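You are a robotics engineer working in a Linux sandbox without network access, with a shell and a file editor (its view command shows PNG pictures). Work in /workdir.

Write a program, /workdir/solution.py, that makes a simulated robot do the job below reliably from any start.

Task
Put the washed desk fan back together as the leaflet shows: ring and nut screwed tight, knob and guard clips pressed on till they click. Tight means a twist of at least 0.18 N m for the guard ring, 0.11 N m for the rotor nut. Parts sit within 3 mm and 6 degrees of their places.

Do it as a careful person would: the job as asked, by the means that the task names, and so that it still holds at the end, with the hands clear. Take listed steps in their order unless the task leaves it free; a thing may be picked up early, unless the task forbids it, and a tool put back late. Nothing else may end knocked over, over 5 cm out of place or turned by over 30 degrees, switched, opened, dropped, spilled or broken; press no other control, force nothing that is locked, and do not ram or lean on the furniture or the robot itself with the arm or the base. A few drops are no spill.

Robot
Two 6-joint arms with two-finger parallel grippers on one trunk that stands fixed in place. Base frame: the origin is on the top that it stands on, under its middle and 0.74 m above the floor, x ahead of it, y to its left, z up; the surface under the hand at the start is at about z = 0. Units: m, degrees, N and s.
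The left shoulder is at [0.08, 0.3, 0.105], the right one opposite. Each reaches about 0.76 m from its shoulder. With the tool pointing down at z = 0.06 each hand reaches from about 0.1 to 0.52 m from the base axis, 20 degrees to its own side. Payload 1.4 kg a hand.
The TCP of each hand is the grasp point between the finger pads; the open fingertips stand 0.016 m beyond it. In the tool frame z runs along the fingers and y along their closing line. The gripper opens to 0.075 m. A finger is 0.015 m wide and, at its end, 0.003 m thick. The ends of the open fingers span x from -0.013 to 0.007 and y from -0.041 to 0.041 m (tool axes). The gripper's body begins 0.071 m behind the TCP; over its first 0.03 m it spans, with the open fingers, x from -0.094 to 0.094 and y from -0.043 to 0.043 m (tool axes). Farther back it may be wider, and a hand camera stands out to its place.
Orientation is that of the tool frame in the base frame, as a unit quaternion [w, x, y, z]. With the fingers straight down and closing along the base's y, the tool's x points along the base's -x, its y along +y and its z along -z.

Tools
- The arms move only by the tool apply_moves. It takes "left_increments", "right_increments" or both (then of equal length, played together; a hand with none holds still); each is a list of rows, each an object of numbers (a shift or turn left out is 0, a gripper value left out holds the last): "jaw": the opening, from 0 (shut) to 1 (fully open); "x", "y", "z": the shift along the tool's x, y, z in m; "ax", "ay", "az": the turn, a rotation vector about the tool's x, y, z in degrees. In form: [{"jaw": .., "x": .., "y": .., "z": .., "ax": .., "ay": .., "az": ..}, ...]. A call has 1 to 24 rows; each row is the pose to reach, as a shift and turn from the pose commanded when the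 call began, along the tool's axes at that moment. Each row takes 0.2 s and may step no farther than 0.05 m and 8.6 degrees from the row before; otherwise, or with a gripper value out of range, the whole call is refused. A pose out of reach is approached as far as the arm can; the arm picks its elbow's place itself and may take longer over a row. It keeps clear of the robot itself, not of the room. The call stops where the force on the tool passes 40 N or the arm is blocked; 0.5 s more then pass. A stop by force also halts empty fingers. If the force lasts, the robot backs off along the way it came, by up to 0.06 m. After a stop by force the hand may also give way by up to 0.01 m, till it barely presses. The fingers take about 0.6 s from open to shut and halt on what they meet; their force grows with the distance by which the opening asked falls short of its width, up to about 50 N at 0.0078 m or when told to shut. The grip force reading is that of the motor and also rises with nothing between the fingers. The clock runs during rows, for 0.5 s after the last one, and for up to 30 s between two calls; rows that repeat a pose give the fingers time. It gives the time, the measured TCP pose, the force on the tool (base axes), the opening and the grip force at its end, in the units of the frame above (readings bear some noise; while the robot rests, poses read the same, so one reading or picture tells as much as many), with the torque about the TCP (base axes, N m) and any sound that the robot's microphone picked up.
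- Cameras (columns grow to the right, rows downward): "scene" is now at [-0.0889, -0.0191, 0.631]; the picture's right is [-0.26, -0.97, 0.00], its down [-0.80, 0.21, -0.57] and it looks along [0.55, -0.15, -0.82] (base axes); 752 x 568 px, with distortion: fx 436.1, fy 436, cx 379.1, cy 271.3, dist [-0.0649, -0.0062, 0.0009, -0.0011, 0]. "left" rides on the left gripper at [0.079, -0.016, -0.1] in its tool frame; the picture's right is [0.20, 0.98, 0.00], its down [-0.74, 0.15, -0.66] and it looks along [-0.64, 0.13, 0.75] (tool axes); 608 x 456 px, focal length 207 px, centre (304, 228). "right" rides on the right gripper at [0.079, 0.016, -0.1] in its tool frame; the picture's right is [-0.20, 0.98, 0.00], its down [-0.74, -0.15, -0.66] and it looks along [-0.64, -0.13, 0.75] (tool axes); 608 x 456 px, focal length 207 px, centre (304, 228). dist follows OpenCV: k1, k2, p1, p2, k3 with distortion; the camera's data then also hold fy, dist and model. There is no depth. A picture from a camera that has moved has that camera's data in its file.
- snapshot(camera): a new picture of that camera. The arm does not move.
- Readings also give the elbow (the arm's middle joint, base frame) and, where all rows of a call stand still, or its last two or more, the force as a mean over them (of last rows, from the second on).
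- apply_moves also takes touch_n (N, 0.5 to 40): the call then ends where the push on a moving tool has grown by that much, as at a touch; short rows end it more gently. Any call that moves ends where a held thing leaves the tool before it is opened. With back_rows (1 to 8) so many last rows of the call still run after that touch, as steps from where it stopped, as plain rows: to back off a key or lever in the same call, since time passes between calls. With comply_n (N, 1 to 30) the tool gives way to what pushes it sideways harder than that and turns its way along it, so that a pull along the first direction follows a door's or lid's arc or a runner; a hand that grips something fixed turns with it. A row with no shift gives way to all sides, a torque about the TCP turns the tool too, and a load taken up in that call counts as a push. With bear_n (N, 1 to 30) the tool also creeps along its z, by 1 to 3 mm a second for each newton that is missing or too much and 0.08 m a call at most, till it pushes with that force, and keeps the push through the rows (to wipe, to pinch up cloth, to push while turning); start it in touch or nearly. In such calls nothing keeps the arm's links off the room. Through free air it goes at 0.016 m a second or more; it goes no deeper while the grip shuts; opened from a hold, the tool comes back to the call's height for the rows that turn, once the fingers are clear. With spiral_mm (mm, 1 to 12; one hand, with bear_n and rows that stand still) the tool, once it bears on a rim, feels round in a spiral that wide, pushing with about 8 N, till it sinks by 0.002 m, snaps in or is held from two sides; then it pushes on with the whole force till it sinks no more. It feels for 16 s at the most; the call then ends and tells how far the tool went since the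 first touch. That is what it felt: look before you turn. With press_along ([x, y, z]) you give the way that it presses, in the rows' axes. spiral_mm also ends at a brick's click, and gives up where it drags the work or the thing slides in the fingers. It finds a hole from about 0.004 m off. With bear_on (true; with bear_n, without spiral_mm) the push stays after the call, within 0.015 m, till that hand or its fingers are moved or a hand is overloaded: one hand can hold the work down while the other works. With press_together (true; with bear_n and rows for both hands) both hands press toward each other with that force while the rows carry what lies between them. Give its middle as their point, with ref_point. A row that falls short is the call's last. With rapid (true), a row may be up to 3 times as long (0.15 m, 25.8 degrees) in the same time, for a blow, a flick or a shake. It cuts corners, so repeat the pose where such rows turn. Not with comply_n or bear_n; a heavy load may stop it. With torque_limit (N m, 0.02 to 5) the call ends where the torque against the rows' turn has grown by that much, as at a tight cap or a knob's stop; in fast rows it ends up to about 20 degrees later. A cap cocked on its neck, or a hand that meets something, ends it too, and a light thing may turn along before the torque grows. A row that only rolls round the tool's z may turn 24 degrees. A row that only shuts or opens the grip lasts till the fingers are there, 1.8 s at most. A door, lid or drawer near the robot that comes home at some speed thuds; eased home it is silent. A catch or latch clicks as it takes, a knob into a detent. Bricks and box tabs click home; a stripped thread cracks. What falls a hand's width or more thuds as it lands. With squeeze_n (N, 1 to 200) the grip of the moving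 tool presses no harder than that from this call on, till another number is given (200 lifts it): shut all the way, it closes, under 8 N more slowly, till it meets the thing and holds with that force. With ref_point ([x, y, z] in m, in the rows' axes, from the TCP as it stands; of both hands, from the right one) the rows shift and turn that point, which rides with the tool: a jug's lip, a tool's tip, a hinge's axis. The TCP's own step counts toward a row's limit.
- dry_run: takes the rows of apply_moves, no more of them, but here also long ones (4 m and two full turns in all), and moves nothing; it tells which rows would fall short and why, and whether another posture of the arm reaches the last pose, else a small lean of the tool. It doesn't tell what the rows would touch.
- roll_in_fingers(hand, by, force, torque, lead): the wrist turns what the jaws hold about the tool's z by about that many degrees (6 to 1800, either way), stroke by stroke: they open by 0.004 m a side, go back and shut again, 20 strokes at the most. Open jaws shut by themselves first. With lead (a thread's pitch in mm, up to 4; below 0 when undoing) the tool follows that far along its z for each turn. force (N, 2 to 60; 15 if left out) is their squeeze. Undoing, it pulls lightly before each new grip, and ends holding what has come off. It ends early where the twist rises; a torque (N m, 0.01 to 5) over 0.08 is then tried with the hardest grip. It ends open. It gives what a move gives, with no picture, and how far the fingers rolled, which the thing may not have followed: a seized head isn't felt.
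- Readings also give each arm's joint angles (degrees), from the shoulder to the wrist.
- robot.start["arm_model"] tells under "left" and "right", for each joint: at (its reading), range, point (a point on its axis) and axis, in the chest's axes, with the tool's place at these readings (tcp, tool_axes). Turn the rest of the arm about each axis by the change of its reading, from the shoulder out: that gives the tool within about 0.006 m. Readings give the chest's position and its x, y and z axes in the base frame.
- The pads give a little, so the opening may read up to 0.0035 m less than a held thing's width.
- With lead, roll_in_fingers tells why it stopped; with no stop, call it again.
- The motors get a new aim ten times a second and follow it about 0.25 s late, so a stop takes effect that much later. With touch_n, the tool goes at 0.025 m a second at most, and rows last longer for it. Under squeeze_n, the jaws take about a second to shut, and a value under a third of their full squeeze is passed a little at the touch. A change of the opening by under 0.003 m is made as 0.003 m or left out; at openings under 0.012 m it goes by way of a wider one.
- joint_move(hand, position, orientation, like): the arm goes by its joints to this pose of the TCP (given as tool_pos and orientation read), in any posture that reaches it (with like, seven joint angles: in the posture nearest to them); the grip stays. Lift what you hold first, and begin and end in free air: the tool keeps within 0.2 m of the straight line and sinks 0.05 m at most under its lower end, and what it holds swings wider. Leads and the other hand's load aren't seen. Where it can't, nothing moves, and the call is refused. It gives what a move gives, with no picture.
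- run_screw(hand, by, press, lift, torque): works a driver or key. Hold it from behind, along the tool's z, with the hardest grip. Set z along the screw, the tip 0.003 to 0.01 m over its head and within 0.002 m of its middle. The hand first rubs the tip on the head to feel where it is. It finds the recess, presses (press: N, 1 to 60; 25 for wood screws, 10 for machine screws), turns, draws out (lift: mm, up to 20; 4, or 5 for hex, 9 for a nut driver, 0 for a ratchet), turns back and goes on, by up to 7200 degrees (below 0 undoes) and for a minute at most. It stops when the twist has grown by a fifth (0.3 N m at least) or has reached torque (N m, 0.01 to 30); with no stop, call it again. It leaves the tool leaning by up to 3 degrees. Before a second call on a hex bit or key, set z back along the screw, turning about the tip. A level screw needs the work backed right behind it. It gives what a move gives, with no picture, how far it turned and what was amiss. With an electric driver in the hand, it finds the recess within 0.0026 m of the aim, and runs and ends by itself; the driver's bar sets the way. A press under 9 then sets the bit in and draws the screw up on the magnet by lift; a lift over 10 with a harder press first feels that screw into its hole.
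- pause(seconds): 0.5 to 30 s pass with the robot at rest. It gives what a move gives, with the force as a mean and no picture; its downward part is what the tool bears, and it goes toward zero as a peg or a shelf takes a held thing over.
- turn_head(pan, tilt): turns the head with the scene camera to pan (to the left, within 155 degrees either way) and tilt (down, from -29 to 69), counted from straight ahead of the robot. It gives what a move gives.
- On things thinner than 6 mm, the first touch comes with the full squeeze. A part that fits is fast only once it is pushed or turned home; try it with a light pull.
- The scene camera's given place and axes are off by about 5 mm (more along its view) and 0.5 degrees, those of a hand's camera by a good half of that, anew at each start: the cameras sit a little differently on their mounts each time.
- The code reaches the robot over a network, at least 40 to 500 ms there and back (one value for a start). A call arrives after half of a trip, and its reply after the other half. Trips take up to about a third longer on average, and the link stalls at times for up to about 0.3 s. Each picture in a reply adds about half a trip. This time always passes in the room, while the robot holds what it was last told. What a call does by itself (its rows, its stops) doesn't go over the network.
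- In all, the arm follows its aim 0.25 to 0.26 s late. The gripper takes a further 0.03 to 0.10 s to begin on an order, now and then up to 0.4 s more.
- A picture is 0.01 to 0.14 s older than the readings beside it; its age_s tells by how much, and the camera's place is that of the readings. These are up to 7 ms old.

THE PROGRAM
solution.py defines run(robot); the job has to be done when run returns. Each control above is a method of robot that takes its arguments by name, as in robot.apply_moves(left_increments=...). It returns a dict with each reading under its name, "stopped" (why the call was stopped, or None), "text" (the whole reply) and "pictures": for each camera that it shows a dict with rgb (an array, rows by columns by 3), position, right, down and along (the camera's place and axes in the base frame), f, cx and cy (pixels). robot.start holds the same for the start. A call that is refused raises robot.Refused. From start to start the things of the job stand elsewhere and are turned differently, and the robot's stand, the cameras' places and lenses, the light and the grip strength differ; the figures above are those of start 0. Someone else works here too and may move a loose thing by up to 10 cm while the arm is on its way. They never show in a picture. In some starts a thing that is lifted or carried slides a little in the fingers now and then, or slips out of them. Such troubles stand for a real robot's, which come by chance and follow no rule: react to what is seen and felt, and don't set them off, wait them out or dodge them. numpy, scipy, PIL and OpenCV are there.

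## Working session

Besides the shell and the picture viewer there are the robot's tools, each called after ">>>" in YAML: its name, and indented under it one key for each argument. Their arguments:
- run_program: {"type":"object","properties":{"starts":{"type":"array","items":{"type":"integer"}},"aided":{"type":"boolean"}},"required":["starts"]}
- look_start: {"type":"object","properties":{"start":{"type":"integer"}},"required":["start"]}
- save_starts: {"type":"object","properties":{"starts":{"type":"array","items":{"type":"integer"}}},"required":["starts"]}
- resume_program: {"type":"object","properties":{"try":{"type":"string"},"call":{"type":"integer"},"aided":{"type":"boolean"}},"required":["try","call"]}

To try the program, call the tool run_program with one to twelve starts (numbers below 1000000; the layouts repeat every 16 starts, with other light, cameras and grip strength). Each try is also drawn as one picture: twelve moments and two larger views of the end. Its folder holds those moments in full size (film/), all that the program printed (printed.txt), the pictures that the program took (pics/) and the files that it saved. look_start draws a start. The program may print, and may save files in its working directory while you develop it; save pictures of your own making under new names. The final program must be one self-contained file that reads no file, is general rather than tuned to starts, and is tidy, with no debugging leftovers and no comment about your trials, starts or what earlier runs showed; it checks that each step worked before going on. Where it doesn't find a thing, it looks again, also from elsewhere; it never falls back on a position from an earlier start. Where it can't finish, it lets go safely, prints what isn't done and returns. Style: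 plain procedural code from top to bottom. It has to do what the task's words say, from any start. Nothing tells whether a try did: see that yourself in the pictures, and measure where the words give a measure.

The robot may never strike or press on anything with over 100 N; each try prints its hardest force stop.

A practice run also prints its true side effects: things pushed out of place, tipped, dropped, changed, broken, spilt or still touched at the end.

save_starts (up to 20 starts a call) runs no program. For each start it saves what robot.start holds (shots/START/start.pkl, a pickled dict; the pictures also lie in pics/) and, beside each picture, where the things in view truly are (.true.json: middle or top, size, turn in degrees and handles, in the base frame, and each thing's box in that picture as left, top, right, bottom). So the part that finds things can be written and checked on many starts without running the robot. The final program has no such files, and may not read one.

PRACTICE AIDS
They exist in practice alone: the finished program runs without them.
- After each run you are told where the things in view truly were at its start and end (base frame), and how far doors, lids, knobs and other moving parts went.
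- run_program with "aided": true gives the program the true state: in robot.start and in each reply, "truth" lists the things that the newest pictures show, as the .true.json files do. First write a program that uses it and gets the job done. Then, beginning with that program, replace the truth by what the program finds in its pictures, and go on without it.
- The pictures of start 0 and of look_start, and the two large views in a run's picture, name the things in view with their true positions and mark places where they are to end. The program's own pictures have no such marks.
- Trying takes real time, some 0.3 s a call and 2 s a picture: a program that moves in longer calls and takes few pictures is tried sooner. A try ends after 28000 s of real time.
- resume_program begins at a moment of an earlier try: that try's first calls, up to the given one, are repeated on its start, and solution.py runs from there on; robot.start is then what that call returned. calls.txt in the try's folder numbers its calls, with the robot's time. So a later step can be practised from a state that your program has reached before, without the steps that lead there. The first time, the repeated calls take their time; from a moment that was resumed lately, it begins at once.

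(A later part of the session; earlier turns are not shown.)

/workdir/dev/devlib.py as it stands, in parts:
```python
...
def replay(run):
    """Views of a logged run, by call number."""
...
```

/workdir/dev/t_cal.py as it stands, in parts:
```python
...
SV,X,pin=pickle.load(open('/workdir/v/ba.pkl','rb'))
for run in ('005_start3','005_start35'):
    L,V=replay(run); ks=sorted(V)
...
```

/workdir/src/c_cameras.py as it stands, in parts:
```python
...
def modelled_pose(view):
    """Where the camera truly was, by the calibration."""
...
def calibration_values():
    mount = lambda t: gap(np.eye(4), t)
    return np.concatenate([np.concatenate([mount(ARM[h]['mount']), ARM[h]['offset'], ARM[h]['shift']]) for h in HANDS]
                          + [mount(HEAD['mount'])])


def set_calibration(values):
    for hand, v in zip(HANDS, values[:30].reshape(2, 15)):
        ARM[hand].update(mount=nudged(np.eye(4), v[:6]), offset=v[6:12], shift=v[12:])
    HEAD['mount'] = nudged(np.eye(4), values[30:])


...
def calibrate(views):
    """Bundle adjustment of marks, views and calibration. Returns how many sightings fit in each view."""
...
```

```bash
cd /workdir/dev; cat > t_geo.py <<'EOF'
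from devlib import *
L,V=replay('005_start3'); ks=sorted(V); vs=[V[k] for k in ks[::2]+ks[-1:]]
calibrate(vs); c=calibration_values()
L4,V4=replay('004_start3'); set_calibration(c)
for v in V4.values(): v['pose']=modelled_pose(v)
n=calibrate(vs+list(V4.values()))
for v,k in zip(V4.values(),n[len(vs):]):
    t={x['name']:x for x in L4[v['i']][1]['truth']}; v['truth']=L4[v['i']][1]['truth']
    print(v['i'],v['name'],int(k),gap(modelled_pose(v),v['pose'])*([1e3]*3+[1/DEG]*3),t['desk fan body']['centre'],t['rear guard']['yaw'])
    for a in ('marks','looks','matches'): v.pop(a)
pickle.dump((calibration_values(),V4),open('/workdir/v/geo4.pkl','wb'))
EOF
python3 t_geo.py
```

```text
5 right 245 [ 0.06 -0.07  0.17  0.06 -0.04  0.  ] [0.422, -0.052, 0.084] -179.0
7 right 350 [ 0.22 -0.32  0.13  0.05 -0.07 -0.08] [0.422, -0.052, 0.084] -179.0
9 right 406 [ 0.28 -0.24 -0.11 -0.04  0.01 -0.03] [0.422, -0.052, 0.084] -179.0
11 right 187 [-0.27  0.15  0.4   0.1  -0.04  0.01] [0.422, -0.052, 0.084] -179.0
13 right 372 [ 0.21 -0.2   0.18 -0.01  0.03 -0.04] [0.422, -0.052, 0.084] -179.0
15 right 441 [-0.09 -0.07 -0.27 -0.02  0.04 -0.01] [0.422, -0.052, 0.084] -179.0
18 right 68 [ 0.27  0.02  0.25  0.07 -0.05 -0.01] [0.422, -0.052, 0.084] -179.0
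20 right 93 [-0.64  0.37  0.74 -0.07 -0.25  0.01] [0.433, -0.047, 0.084] -179.0
24 right 257 [ 0.04  0.37 -0.1   0.09  0.03 -0.01] [0.434, -0.046, 0.084] -179.0
27 right 166 [0.07 0.15 0.05 0.03 0.01 0.01] [0.434, -0.046, 0.084] -179.0
29 right 161 [-0.06  0.09 -0.28  0.    0.02  0.06] [0.434, -0.046, 0.084] -179.0
31 right 3 [-0.11  0.02 -0.18  0.01  0.03 -0.  ] [0.434, -0.046, 0.084] -179.0
33 right 0 [ 0. -0.  0.  0.  0.  0.] [0.434, -0.046, 0.084] -179.0
37 left 272 [-0.16 -0.03  0.24  0.07 -0.09 -0.03] [0.434, -0.046, 0.084] -179.0
39 left 394 [-0.06  0.22 -0.15  0.04 -0.03  0.05] [0.434, -0.046, 0.084] -179.0
41 left 349 [ 0.06 -0.12  0.11 -0.05  0.   -0.06] [0.434, -0.046, 0.084] -179.0
43 left 325 [ 0.2   0.45  0.2   0.05 -0.01  0.04] [0.434, -0.046, 0.084] -179.0
45 left 178 [-0.27  0.15  0.14 -0.03 -0.07 -0.01] [0.434, -0.046, 0.084] -179.0
47 left 347 [ 0.33  0.5  -0.61  0.02  0.06  0.11] [0.434, -0.046, 0.084] -179.0
50 left 63 [ 0.01  0.08  0.39 -0.01 -0.1   0.02] [0.434, -0.046, 0.084] -179.0
52 left 57 [-0.23 -1.52  0.05 -0.02 -0.08 -0.32] [0.435, -0.046, 0.084] -179.0
56 left 206 [-0.09 -0.14  0.12 -0.04 -0.03  0.04] [0.435, -0.046, 0.084] -179.0
59 left 42 [-0.11 -0.04 -0.07 -0.02  0.01  0.02] [0.435, -0.046, 0.084] -179.0
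62 left 9 [-0.01 -0.36 -0.02 -0.06  0.    0.  ] [0.435, -0.046, 0.084] -179.0
65 left 4 [-0.09 -0.17 -0.08  0.01  0.02 -0.06] [0.435, -0.046, 0.084] -179.0
68 left 57 [-0.14 -0.17  0.16 -0.06 -0.02 -0.05] [0.435, -0.046, 0.084] -179.0
71 left 59 [-0.12  0.    0.1  -0.01 -0.03 -0.01] [0.435, -0.046, 0.084] -179.0
74 left 0 [-0.  0. -0. -0.  0.  0.] [0.435, -0.046, 0.084] 169.0
77 left 3 [-0.01 -0.04  0.07 -0.01 -0.01 -0.01] [0.435, -0.046, 0.084] 165.0
80 scene 476 [ 0.01 -0.01  0.05  0.    0.01  0.  ] [0.435, -0.046, 0.084] 165.0
```

```bash
cd /workdir && ls -la . src dev v runs | head -120 && cat src/a_geometry.py
```

```text
.:
total 40
drwxr-xr-x  9 agent agent 4096 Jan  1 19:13 .
drwxr-xr-x 22 root  root  4096 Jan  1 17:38 ..
drwxr-xr-x  3 agent agent 4096 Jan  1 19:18 dev
drwxr-xr-x  2 agent agent 4096 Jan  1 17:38 pics
drwxr-xr-x 11 agent agent 4096 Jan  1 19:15 runs
drwxr-xr-x 18 agent agent 4096 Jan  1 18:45 shots
-rw-r--r--  1 agent agent 1349 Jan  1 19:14 solution.py
drwxr-xr-x  2 agent agent 4096 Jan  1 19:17 src
drwxr-xr-x  3 agent agent 4096 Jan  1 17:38 start0
drwxr-xr-x  2 agent agent 4096 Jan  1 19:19 v

dev:
total 60
drwxr-xr-x 3 agent agent 4096 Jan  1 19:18 .
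drwxr-xr-x 9 agent agent 4096 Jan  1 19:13 ..
drwxr-xr-x 2 agent agent 4096 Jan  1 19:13 __pycache__
-rw-r--r-- 1 agent agent 3085 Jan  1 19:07 ba.py
-rw-r--r-- 1 agent agent 4218 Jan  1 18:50 base.py
-rw-r--r-- 1 agent agent 1332 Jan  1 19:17 devlib.py
-rw-r--r-- 1 agent agent 2573 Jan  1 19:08 errfit.py
-rw-r--r-- 1 agent agent  274 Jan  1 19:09 errfit_g.py
-rw-r--r-- 1 agent agent 1643 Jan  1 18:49 kin.py
-rw-r--r-- 1 agent agent 1595 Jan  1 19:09 lag.py
-rw-r--r-- 1 agent agent 1042 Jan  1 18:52 mont.py
-rw-r--r-- 1 agent agent 3033 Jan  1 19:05 sfm.py
-rw-r--r-- 1 agent agent 1050 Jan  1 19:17 t_cal.py
-rw-r--r-- 1 agent agent  654 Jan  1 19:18 t_geo.py

runs:
total 44
drwxr-xr-x 11 agent agent 4096 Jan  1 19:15 .
drwxr-xr-x  9 agent agent 4096 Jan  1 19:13 ..
drwxr-xr-x  3 agent agent 4096 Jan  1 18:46 002_start3
drwxr-xr-x  4 agent agent 4096 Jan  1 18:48 003_start3
drwxr-xr-x  4 agent agent 4096 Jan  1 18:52 004_start3
drwxr-xr-x  4 agent agent 4096 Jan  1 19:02 005_start19
drwxr-xr-x  4 agent agent 4096 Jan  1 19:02 005_start3
drwxr-xr-x  4 agent agent 4096 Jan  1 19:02 005_start35
drwxr-xr-x  4 agent agent 4096 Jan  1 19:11 006_start3
drwxr-xr-x  4 agent agent 4096 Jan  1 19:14 007_start3
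drwxr-xr-x  4 agent agent 4096 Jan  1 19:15 008_start3

src:
total 32
drwxr-xr-x 2 agent agent  4096 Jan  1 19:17 .
drwxr-xr-x 9 agent agent  4096 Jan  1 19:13 ..
-rw-r--r-- 1 agent agent  6997 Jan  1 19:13 a_geometry.py
-rw-r--r-- 1 agent agent  2774 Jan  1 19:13 b_motion.py
-rw-r--r-- 1 agent agent 10418 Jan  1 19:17 c_cameras.py

v:
total 58700
drwxr-xr-x 2 agent agent     4096 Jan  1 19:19 .
drwxr-xr-x 9 agent agent     4096 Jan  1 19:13 ..
-rw-r--r-- 1 agent agent  2173985 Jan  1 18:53 a.png
-rw-r--r-- 1 agent agent  3507859 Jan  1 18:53 b.png
-rw-r--r-- 1 agent agent  6670789 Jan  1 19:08 ba.pkl
-rw-r--r-- 1 agent agent 25497738 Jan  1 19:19 geo4.pkl
-rw-r--r-- 1 agent agent   466699 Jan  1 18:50 grip.png
-rw-r--r-- 1 agent agent   817208 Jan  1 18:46 leaf0.png
-rw-r--r-- 1 agent agent 11633590 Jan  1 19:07 match.pkl
-rw-r--r-- 1 agent agent  2382091 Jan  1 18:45 sc0.png
-rw-r--r-- 1 agent agent  2442794 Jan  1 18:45 sc1.png
-rw-r--r-- 1 agent agent  2133418 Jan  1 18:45 sc2.png
-rw-r--r-- 1 agent agent  2354615 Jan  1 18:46 sc3.png
"""Puts the washed desk fan back together in the order of its leaflet."""
import math

import cv2
import numpy as np
from scipy import ndimage, sparse
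from scipy.sparse.csgraph import connected_components
from scipy.spatial.transform import Rotation

HANDS = ('left', 'right')
UP = np.array([0., 0., 1.])
MM = 0.001
DEG = math.pi / 180
NOW = {}    # the robot and its newest readings
ARM = {}    # per hand: joint model, calibration, command, load


# ---------------------------------------------------------------- geometry
# A pose is a 4 x 4 matrix. Angles are in radians unless a name says otherwise.

def skew(v):
    return np.array([[0, -v[2], v[1]], [v[2], 0, -v[0]], [-v[1], v[0], 0]], float)


def rot(v):
    angle = math.sqrt(v[0] * v[0] + v[1] * v[1] + v[2] * v[2])
    k = skew(v)
    if angle < 1e-9:
        return np.eye(3) + k
    return np.eye(3) + math.sin(angle) / angle * k + (1 - math.cos(angle)) / angle ** 2 * k @ k


def rotvec(r):
    v = np.array([r[2, 1] - r[1, 2], r[0, 2] - r[2, 0], r[1, 0] - r[0, 1]]) / 2
    sin, cos = math.sqrt(v @ v), (r[0, 0] + r[1, 1] + r[2, 2] - 1) / 2
    if cos < -0.95:
        return Rotation.from_matrix(r).as_rotvec()
    return v if sin < 1e-9 else v * math.atan2(sin, cos) / sin


def pose(position=(0, 0, 0), rotation=None):
    t = np.eye(4)
    t[:3, 3] = position
    if rotation is not None:
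        t[:3, :3] = rotation
    return t


def upright(position, yaw=0.):
    return pose(position, rot(UP * yaw))


def inv(t):
    return pose(-t[:3, :3].T @ t[:3, 3], t[:3, :3].T)


def apply(t, points):
    return np.asarray(points, float) @ t[:3, :3].T + t[:3, 3]


def nudged(t, step):
    """The pose shifted by step[:3] and turned about its own origin by step[3:]."""
    return pose(t[:3, 3] + step[:3], rot(step[3:]) @ t[:3, :3])


def raised(t, height):
    return pose(t[:3, 3] + UP * height, t[:3, :3])


def gap(a, b):
    """The step that takes pose a to pose b."""
    return np.concatenate([b[:3, 3] - a[:3, 3], rotvec(b[:3, :3] @ a[:3, :3].T)])


def norm(v):
    return float(np.linalg.norm(v))


def wrap(angle, period=2 * math.pi):
    return (angle + period / 2) % period - period / 2


def yaw_of(t):
    return math.atan2(t[1, 0] - t[0, 1], t[0, 0] + t[1, 1])


def lean_of(t):
    return math.acos(max(-1., min(1., t[2, 2])))


def orthonormal(columns):
    u, _, vt = np.linalg.svd(np.array(columns, float).T)
    return u @ vt


def hand_axes(heading, tilt):
    """Tool axes with a level closing line, the fingers leaning from straight down toward the heading."""
    return rot(UP * heading) @ rot([0, -tilt, 0]) @ np.diag([-1., 1., -1.])


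# -------------------------------------------------------------- kinematics
# The joint readings come from the motors. The links stand off them by an offset that is
# calibrated at each start, and bend a little under load.

JOINTS = [0, 1, 3, 4, 5, 6]
BEND = np.array([0.04, 0.04, 0.07, 0.12, 0.6, 0.3]) * DEG    # per N m
PLAY = np.array([0.1, 0., 0., 0.03, 0.06, 0.03]) * DEG


def set_up_arm(hand, start):
    model = start['arm_model'][hand]
    chest = np.array(start['chest position'])
    axes = np.array(model['axis'])[JOINTS]
    arm = ARM[hand] = dict(
        at=np.radians(model['at'])[JOINTS], range=np.radians(model['range'])[JOINTS],
        point=np.array(model['point'])[JOINTS] + chest, axis=axes / np.linalg.norm(axes, axis=1)[:, None],
        tool=pose(model['tcp'] + chest, orthonormal(model['tool_axes'])),
        offset=np.zeros(6), shift=np.zeros(3), mount=np.eye(4), slack=np.zeros(6), load=None, jaw=1.)
    arm['k'] = np.array([skew(a) for a in arm['axis']])
    arm['kk'] = arm['k'] @ arm['k']
    arm['camera'] = inv(arm['tool']) @ given_pose(start['pictures'][hand])
    arm['aim'] = arm['q'] = arm['at'].copy()


def given_pose(picture):
    return pose(picture['position'], orthonormal([picture['right'], picture['down'], picture['along']]))


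def chain(hand, q):
    """Tool pose, joint points and joint axes for these link angles."""
    arm = ARM[hand]
    d = (q - arm['at'])[:, None, None]
    turns = np.eye(3) + np.sin(d) * arm['k'] + (1 - np.cos(d)) * arm['kk']
    r, t = np.eye(3), np.zeros(3)
    points, axes = np.empty((6, 3)), np.empty((6, 3))
    for i in range(6):
        points[i], axes[i] = r @ arm['point'][i] + t, r @ arm['axis'][i]
        r = r @ turns[i]
        t = points[i] - r @ arm['point'][i]
    return pose(t, r) @ arm['tool'], points, axes


def levers(point, points, axes):
    """Jacobian of a frame at this point."""
    d, a = (point - points).T, axes.T
    return np.array([a[1] * d[2] - a[2] * d[1], a[2] * d[0] - a[0] * d[2], a[0] * d[1] - a[1] * d[0], *a])


def jacobian(hand, q):
    tool, points, axes = chain(hand, q)
    return levers(tool[:3, 3], points, axes)


def weight_torques(tool, points, axes):
    centres = np.array([points[0], (points[1] + points[2]) / 2, (points[2] + points[3]) / 2, points[4], points[5],
                        apply(tool, [-0.035, 0, -0.095])])
    weights = 9.8 * np.array([0, 1.2, 0.9, 0.45, 0.4, 0.6])
    beyond = np.cumsum((weights[:, None] * centres)[::-1], 0)[::-1] - np.cumsum(weights[::-1])[::-1, None] * points
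    return axes[:, 1] * beyond[:, 0] - axes[:, 0] * beyond[:, 1]


def link_angles(hand, q, slack=0.):
    return q + ARM[hand]['offset'] + BEND * weight_torques(*chain(hand, q)) + slack


def true_tool(hand, q, slack=0.):
    tool = chain(hand, link_angles(hand, q, slack))[0]
    tool[:3, 3] += ARM[hand]['shift']
    return tool


def solve_chain(hand, target, q):
    for _ in range(25):
        tool, points, axes = chain(hand, q)
        error = gap(tool, target)
        if np.abs(error).max() < 2e-5:
            return q
        j = levers(tool[:3, 3], points, axes)
        step = np.linalg.solve(j.T @ j + 1e-5 * np.eye(6), j.T @ error)
        q = q + step * min(1., 0.5 / np.abs(step).max())
    return None


def motor_angles(hand, target, near=None):
    """Motor angles that truly bring the tool to this pose, or None."""
    arm = ARM[hand]
    target = pose(target[:3, 3] - arm['shift'], target[:3, :3])
    if near is None:
        near = np.array([bearing(hand, target[:3, 3]) * arm['axis'][0, 2], 0.35, 1.4, 1., math.pi / 2, 0.])
    links = solve_chain(hand, target, near)
    if links is None:
        return None
    return 2 * (links - arm['offset']) + arm['offset'] - link_angles(hand, links - arm['offset'])


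def margin(hand, q):
    """How far the joints are from their ends."""
    if q is None:
        return -1.
    ends = ARM[hand]['range']
    return float(min((q - ends[:, 0]).min(), (ends[:, 1] - q).min(), q[2] - 18 * DEG))


def bearing(hand, point):
    d = np.asarray(point)[:2] - ARM[hand]['point'][0, :2]
    return math.atan2(d[1], d[0])


def reach(hand, point):
    return norm(np.asarray(point)[:2] - ARM[hand]['point'][0, :2])


def around(hand, angle, radius, height):
    return np.append(ARM[hand]['point'][0, :2] + radius * np.array([math.cos(angle), math.sin(angle)]), height)
```

```bash
cd /workdir && cat src/b_motion.py src/c_cameras.py dev/devlib.py dev/mont.py
```

```text
# ------------------------------------------------------------------ motion

def call(name, **arguments):
    reply = getattr(NOW['robot'], name)(**arguments)
    if 'left_tool_pos' in reply:
        take_readings(reply)
    return reply


def take_readings(reply):
    NOW['reply'] = reply
    for hand in HANDS:
        arm = ARM[hand]
        w, x, y, z = reply[hand + '_orientation']
        read = pose(reply[hand + '_tool_pos'], Rotation.from_quat([x, y, z, w]).as_matrix())
        q = np.radians(reply[hand + '_joint angles'])[JOINTS]
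        tool, points, axes = chain(hand, q)
        weight = np.array([1 / 1e-4] * 3 + [1 / 8e-4] * 3)
        j = levers(tool[:3, 3], points, axes) * weight[:, None]
        q = q + np.linalg.solve(j.T @ j + np.eye(6) / 6e-4 ** 2, j.T @ (gap(tool, read) * weight))
        moved = np.abs(q - arm['q']) > 0.08 * DEG
        arm['slack'] = np.clip(arm['slack'] - (q - arm['q']) * moved, -PLAY, PLAY)
        arm['q'] = q


def tool_now(hand):
    return true_tool(hand, ARM[hand]['q'], ARM[hand]['slack'])


def rows_for(hand, aims, jaw):
    start = chain(hand, ARM[hand]['aim'])[0]
    rows = []
    for q in aims:
        t = inv(start) @ chain(hand, q)[0]
        values = np.concatenate([t[:3, 3], np.degrees(rotvec(t[:3, :3]))])
        rows.append(dict(zip(('x', 'y', 'z', 'ax', 'ay', 'az'), map(float, values))))
        if jaw is not None:
            rows[-1]['jaw'] = float(min(1., max(0., jaw)))
    return rows


def play(paths, jaw=None, **options):
    """Sends each hand through its list of joint aims. Tells whether it ran without a stop."""
    length = max(len(path) for path in paths.values())
    paths = {hand: list(path) + [path[-1]] * (length - len(path)) for hand, path in paths.items()}
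    for first in range(0, length, 24):
        rows = {hand + '_increments': rows_for(hand, path[first:first + 24], jaw) for hand, path in paths.items()}
        reply = call('apply_moves', **rows, **options)
        short = reply['stopped'] or 'out of reach' in reply['text']
        for hand, path in paths.items():
            ARM[hand]['aim'] = ARM[hand]['q'] if short else path[first:first + 24][-1]
        if short:
            return False
    return True


def in_steps(hand, corners, stride=0.035, swing=7.5 * DEG):
    """Joint aims along these corners, no two farther apart than a row may step."""
    path = []
    for a, b in zip([ARM[hand]['aim']] + list(corners), corners):
        tools = [chain(hand, a + (b - a) * k / 4)[0] for k in range(5)]
        steps = [gap(s, t) for s, t in zip(tools, tools[1:])]
        count = max(1, math.ceil(4 * max(max(norm(s[:3]) / stride, norm(s[3:]) / swing) for s in steps)))
        path += [a + (b - a) * k / count for k in range(1, count + 1)]
    return path


# ----------------------------------------------------------------- cameras

HEAD = dict(mount=np.eye(4))


def make_view(name, picture):
    view = dict(name=name, rgb=picture['rgb'], given=given_pose(picture), clock=NOW['reply']['clock'],
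                f=np.array([picture['f'], picture.get('fy', picture['f'])]),
                centre=np.array([picture['cx'], picture['cy']]), dist=np.array(picture.get('dist', np.zeros(5))),
                arms={h: (ARM[h]['q'].copy(), ARM[h]['slack'].copy(), NOW['reply'][h + '_finger_gap']) for h in HANDS})
    view['pose'] = modelled_pose(view)
    return view


def look(name):
    return make_view(name, call('snapshot', camera=name)['pictures'][name])


def modelled_pose(view):
    """Where the camera truly was, by the calibration."""
    name = view['name']
    if name == 'scene':
        return view['given'] @ HEAD['mount']
    q, slack, _ = view['arms'][name]
    return true_tool(name, q, slack) @ ARM[name]['camera'] @ ARM[name]['mount']


def to_pixels(view, local):
    """Pixels of points given in the camera's frame."""
    xy = local[..., :2] / np.maximum(local[..., 2:], 1e-3)
    if view['name'] == 'scene':
        k1, k2, p1, p2, k3 = view['dist']
        x, y = xy[..., 0], xy[..., 1]
        r2 = np.minimum(x * x + y * y, 2.)
        scale = 1 + r2 * (k1 + r2 * (k2 + r2 * k3))
        xy = np.stack([x * scale + 2 * p1 * x * y + p2 * (r2 + 2 * x * x),
                       y * scale + p1 * (r2 + 2 * y * y) + 2 * p2 * x * y], -1)
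    return xy * view['f'] + view['centre'] - 0.5


def project(view, points):
    return to_pixels(view, apply(inv(view['pose']), points))


def rays(view, pixels):
    """Directions of these pixels in the camera's frame, with a depth of one."""
    pixels = np.asarray(pixels, float).reshape(-1, 2)
    local = np.ones((len(pixels), 3))
    local[:, :2] = (pixels + 0.5 - view['centre']) / view['f']
    for _ in range(6 if view['name'] == 'scene' else 0):
        local[:, :2] += (pixels - to_pixels(view, local)) / view['f']
    return local


def on_level(view, pixels, height):
    """Where the rays of these pixels meet a level plane."""
    d = rays(view, pixels) @ view['pose'][:3, :3].T
    origin = view['pose'][:3, 3]
    return origin + d * ((height - origin[2]) / np.minimum(d[:, 2:], -1e-3))


def sample(image, pixels):
    pixels = np.asarray(pixels, np.float32)
    return cv2.remap(image, pixels[..., 0], pixels[..., 1], cv2.INTER_LINEAR, borderMode=cv2.BORDER_REPLICATE)


def inside(view, pixels, border=2):
    height, width = view['rgb'].shape[:2]
    return np.all((pixels > border) & (pixels < np.array([width, height]) - 1 - border), -1)


# ------------------------------------------------------------- calibration
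# Marks on the room, seen from several postures, give the joint offsets and the camera mounts.

def find_marks(view):
    """Finds features in the picture as turned to face straight ahead, where they look alike from all postures."""
    facing = orthonormal([[0, -1, 0], [-0.34, 0, -0.94], [0.94, 0, -0.34]])
    focal, centre = (420., [500, 60]) if view['name'] == 'scene' else (300., [560, 330])
    turn = view['pose'][:3, :3].T @ facing
    grid = np.stack([*np.meshgrid(np.arange(1120.), np.arange(800.)), np.ones((800, 1120))], -1)
    grid[..., :2] = (grid[..., :2] - centre) / focal
    local = grid @ turn.T
    pixels = to_pixels(view, local).astype(np.float32)
    grey = cv2.cvtColor(view['rgb'], cv2.COLOR_RGB2GRAY)
    free = np.ones_like(grey)
    if view['name'] != 'scene':
        free[175:] = cv2.erode(np.uint8(cv2.blur(grey, (7, 7)) > 0.5 * np.median(grey)), np.ones((13, 13)))[175:]
        free[275:, 125:485] = 0
    mask = np.uint8(inside(view, pixels, 4) & (local[..., 2] > 0.3 * np.linalg.norm(local, axis=-1))) * sample(free, pixels)
    turned = cv2.remap(grey, pixels[..., 0], pixels[..., 1], cv2.INTER_CUBIC)
    sift = cv2.SIFT_create(1500, contrastThreshold=0.025, enable_precise_upscale=True)
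    points, view['looks'] = sift.detectAndCompute(turned, mask)
    local = np.array([[(k.pt[0] - centre[0]) / focal, (k.pt[1] - centre[1]) / focal, 1] for k in points]).reshape(-1, 3) @ turn.T
    view['marks'] = local[:, :2] / local[:, 2:]
    view['matches'] = {}


def match_marks(a, b):
    if min(len(a['marks']), len(b['marks'])) < 20:
        return np.zeros((0, 2), int)
    pairs = np.array([(m.queryIdx, m.trainIdx) for m, n in cv2.BFMatcher().knnMatch(a['looks'], b['looks'], k=2)
                      if m.distance < 0.72 * n.distance], int).reshape(-1, 2)
    if len(pairs) < 15:
        return pairs[:0]
    _, fits = cv2.findEssentialMat(a['marks'][pairs[:, 0]], b['marks'][pairs[:, 1]], np.eye(3), cv2.RANSAC, 0.999, 0.005)
    return pairs[fits.ravel() > 0] if fits is not None and fits.sum() >= 15 else pairs[:0]


def mark_tracks(views):
    """For each sighting of a mark that three or more views share: the view, the mark and where it was seen."""
    first = np.cumsum([0] + [len(v['marks']) for v in views])
    links = []
    for i, a in enumerate(views):
        nearest = sorted(range(i), key=lambda k: norm(gap(a['pose'], views[k]['pose']) * ([1] * 3 + [0.1] * 3)))
        for k in nearest[:6] + nearest[6::3]:
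            if k not in a['matches']:
                a['matches'][k] = match_marks(a, views[k])
        links += [pairs + [first[i], first[k]] for k, pairs in a['matches'].items()]
    links = np.vstack(links)
    _, mark = connected_components(sparse.coo_matrix((np.ones(len(links)), links.T), (first[-1],) * 2), directed=False)
    seer = np.repeat(np.arange(len(views)), np.diff(first))
    count = np.bincount(mark)
    keep = ((count >= 3) & (np.bincount(np.unique(np.c_[mark, seer], axis=0)[:, 0]) >= 0.85 * count))[mark]
    return seer[keep], np.unique(mark[keep], return_inverse=True)[1], np.vstack([v['marks'] for v in views])[keep]


def sum_by(index, values, count):
    picker = sparse.csr_matrix((np.ones(len(index)), (index, np.arange(len(index)))), (count, len(index)))
    return (picker @ values.reshape(len(index), -1)).reshape(count, *values.shape[1:])


def calibration_values():
    mount = lambda t: gap(np.eye(4), t)
    return np.concatenate([np.concatenate([mount(ARM[h]['mount']), ARM[h]['offset'], ARM[h]['shift']]) for h in HANDS]
                          + [mount(HEAD['mount'])])


def set_calibration(values):
    for hand, v in zip(HANDS, values[:30].reshape(2, 15)):
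        ARM[hand].update(mount=nudged(np.eye(4), v[:6]), offset=v[6:12], shift=v[12:])
    HEAD['mount'] = nudged(np.eye(4), values[30:])


def calibration_levers(view):
    """How the view's modelled pose changes with each calibration value."""
    j = np.zeros((6, 36))
    first = 30 if view['name'] == 'scene' else 15 * HANDS.index(view['name'])
    t = modelled_pose(view)
    j[:3, first:first + 3] = j[3:, first + 3:first + 6] = t[:3, :3]
    if view['name'] != 'scene':
        _, points, axes = chain(view['name'], link_angles(view['name'], view['arms'][view['name']][0]))
        j[:, first + 6:first + 12] = levers(t[:3, 3], points, axes)
        j[:3, first + 12:first + 15] = np.eye(3)
    return j


def calibrate(views):
    """Bundle adjustment of marks, views and calibration. Returns how many sightings fit in each view."""
    for view in views:
        if 'marks' not in view:
            find_marks(view)
    seer, mark, seen = mark_tracks(views)
    n_views, n_marks = len(views), mark.max() + 1
    poses = np.array([modelled_pose(v) for v in views])
    focal = np.array([v['f'][0] for v in views])[seer, None]
    d = np.einsum('nij,nj->ni', poses[seer, :3, :3], np.c_[seen, np.ones(len(seen))])
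    across = np.eye(3) - d[:, :, None] * d[:, None] / (d * d).sum(1)[:, None, None]
    guess = poses[seer, :3, 3] + 0.5 * d
    marks = np.linalg.solve(sum_by(mark, across + 0.002 * np.eye(3), n_marks),
                            sum_by(mark, across @ poses[seer, :3, 3:] + 0.002 * guess[..., None], n_marks))[..., 0]
    doubt = np.array(2 * ([3 * MM] * 3 + [0.25 * DEG] * 3 + [4 * DEG] * 6 + [8 * MM, 4 * MM, 1.5 * MM])
                     + [5 * MM] * 3 + [0.5 * DEG] * 3)
    wobble = np.array([0.35 * MM] * 3 + [0.07 * DEG] * 3)
    for turn in range(22):
        arms = marks[mark] - poses[seer, :3, 3]
        local = np.einsum('nji,nj->ni', poses[seer, :3, :3], arms)
        depth = np.maximum(local[:, 2:], 0.02)
        miss = (seen - local[:, :2] / depth) * focal
        size, scale = np.linalg.norm(miss, axis=1), max(0.4, 25 * 0.7 ** turn)
        weight = ((local[:, 2] > 0.04) * (size < max(3., 20 * scale)) / (1 + (size / scale) ** 2) / scale ** 2)[:, None, None]
        lens = np.concatenate([np.broadcast_to(np.eye(2), (len(seen), 2, 2)), (-local[:, :2] / depth)[..., None]], 2)
        by_mark = lens * (focal / depth)[..., None] @ poses[seer, :3, :3].transpose(0, 2, 1)
        by_view = np.concatenate([-by_mark, np.cross(by_mark, arms[:, None])], 2)
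        mark_t, view_t = weight * by_mark.transpose(0, 2, 1), weight * by_view.transpose(0, 2, 1)
        spread = np.linalg.inv(sum_by(mark, mark_t @ by_mark, n_marks) + 30 * np.eye(3))
        pull = sum_by(mark, mark_t @ miss[..., None], n_marks)
        ties = sum_by(mark * n_views + seer, view_t @ by_mark, n_marks * n_views).reshape(n_marks, -1, 3)
        h, g = np.zeros((6 * n_views + 36,) * 2), np.zeros(6 * n_views + 36)
        h[:-36, :-36] -= np.tensordot(ties @ spread, ties, ([0, 2], [0, 2]))
        g[:-36] = sum_by(seer, view_t @ miss[..., None], n_views).ravel() - (ties @ spread @ pull).sum(0).ravel()
        for k, block in enumerate(sum_by(seer, view_t @ by_view, n_views)):
            h[6 * k:6 * k + 6, 6 * k:6 * k + 6] += block
            j = np.zeros((6, len(g)))
            j[:, 6 * k:6 * k + 6], j[:, -36:] = np.eye(6), -calibration_levers(views[k])
            j /= wobble[:, None]
            h += j.T @ j
            g += j.T @ (gap(poses[k], modelled_pose(views[k])) / wobble)
        h[-36:, -36:] += np.diag(doubt ** -2.)
        g[-36:] -= calibration_values() / doubt ** 2
        step = np.linalg.solve(h, g)
        marks += (spread @ (pull - ties.transpose(0, 2, 1) @ step[:-36, None]))[..., 0]
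        poses = np.array([nudged(t, s) for t, s in zip(poses, step[:-36].reshape(-1, 6))])
        set_calibration(calibration_values() + step[-36:])
    for view, t in zip(views, poses):
        view['pose'] = t
    return np.bincount(seer, size < 1., n_views)
# development glue: loads src/*.py into one namespace and logs all calls
import glob, pickle, time, os, sys
for _f in sorted(glob.glob('/workdir/src/*.py')):
    exec(compile(open(_f).read(), _f, 'exec'), globals())
np.set_printoptions(precision=2, suppress=True, linewidth=170)
LOG = []
class Logged:
    def __init__(s, robot): s._r = robot; s.start = robot.start; s.Refused = robot.Refused; LOG.clear(); LOG.append(('start', robot.start, None))
    def __getattr__(s, n):
        def f(**kw):
            r = getattr(s._r, n)(**kw); LOG.append((n, r, kw)); return r
        return f
def begin(robot):
    NOW['robot'] = Logged(robot)
    for h in HANDS: set_up_arm(h, robot.start)
    take_readings(robot.start)
def save(): pickle.dump(LOG, open('log.pkl', 'wb'))
def truth(name, r=None):
    if r is None: r = [x[1] for x in LOG if 'truth' in x[1]][-1]
    return [x for x in r['truth'] if x['name'] == name]
def replay(run):
    """Views of a logged run, by call number."""
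    L = pickle.load(open(f'/workdir/runs/{run}/log.pkl', 'rb')); V = {}
    for h in HANDS: set_up_arm(h, L[0][1])
    HEAD['mount'] = np.eye(4)
    for i, (n, r, kw) in enumerate(L):
        if 'left_tool_pos' in r: take_readings(r)
        if n == 'snapshot': V[i] = make_view(kw['camera'], r['pictures'][kw['camera']]); V[i]['i'] = i
    return L, V
import sys, pickle, numpy as np, cv2
from PIL import Image
def load(run): return pickle.load(open(f'/workdir/runs/{run}/log.pkl','rb'))
def pic(L,i):
    p=L[i][1]['pictures']; return list(p.values())[0]
def mont(ims, cols, out):
    h=max(i.shape[0] for i in ims); w=max(i.shape[1] for i in ims)
    rows=(len(ims)+cols-1)//cols
    A=np.zeros((rows*h,cols*w,3),np.uint8)
    for k,i in enumerate(ims): A[k//cols*h:k//cols*h+i.shape[0],k%cols*w:k%cols*w+i.shape[1]]=i
    Image.fromarray(A).save('/workdir/v/'+out+'.png')
def lab(im,t):
    im=np.ascontiguousarray(im); cv2.putText(im,str(t),(4,16),0,0.55,(255,255,0),2); return im
def crop(im,cx,cy,w,h,s):
    M=np.array([[s,0,-(cx-w/2+.5)*s+s-.5],[0,s,-(cy-h/2+.5)*s+s-.5]],float)
    return cv2.warpAffine(im,M,(int(w*s),int(h*s)),flags=cv2.INTER_CUBIC)
if __name__=='__main__':
    L=load(sys.argv[1]); idx=[int(a) for a in sys.argv[4:]]
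    mont([lab(pic(L,i)['rgb'][::-1,::-1] if pic(L,i)['rgb'].shape[0]<500 else pic(L,i)['rgb'].copy(),i) for i in idx],int(sys.argv[3]),sys.argv[2])
```

```bash
cd /workdir && python dev/mont.py 004_start3 a 3 5 7 9 11 13 15 18 20 24 && python dev/mont.py 004_start3 b 3 27 29 31 33 59 62 65 68 71 74 77 56
```

```text
(no output)
```

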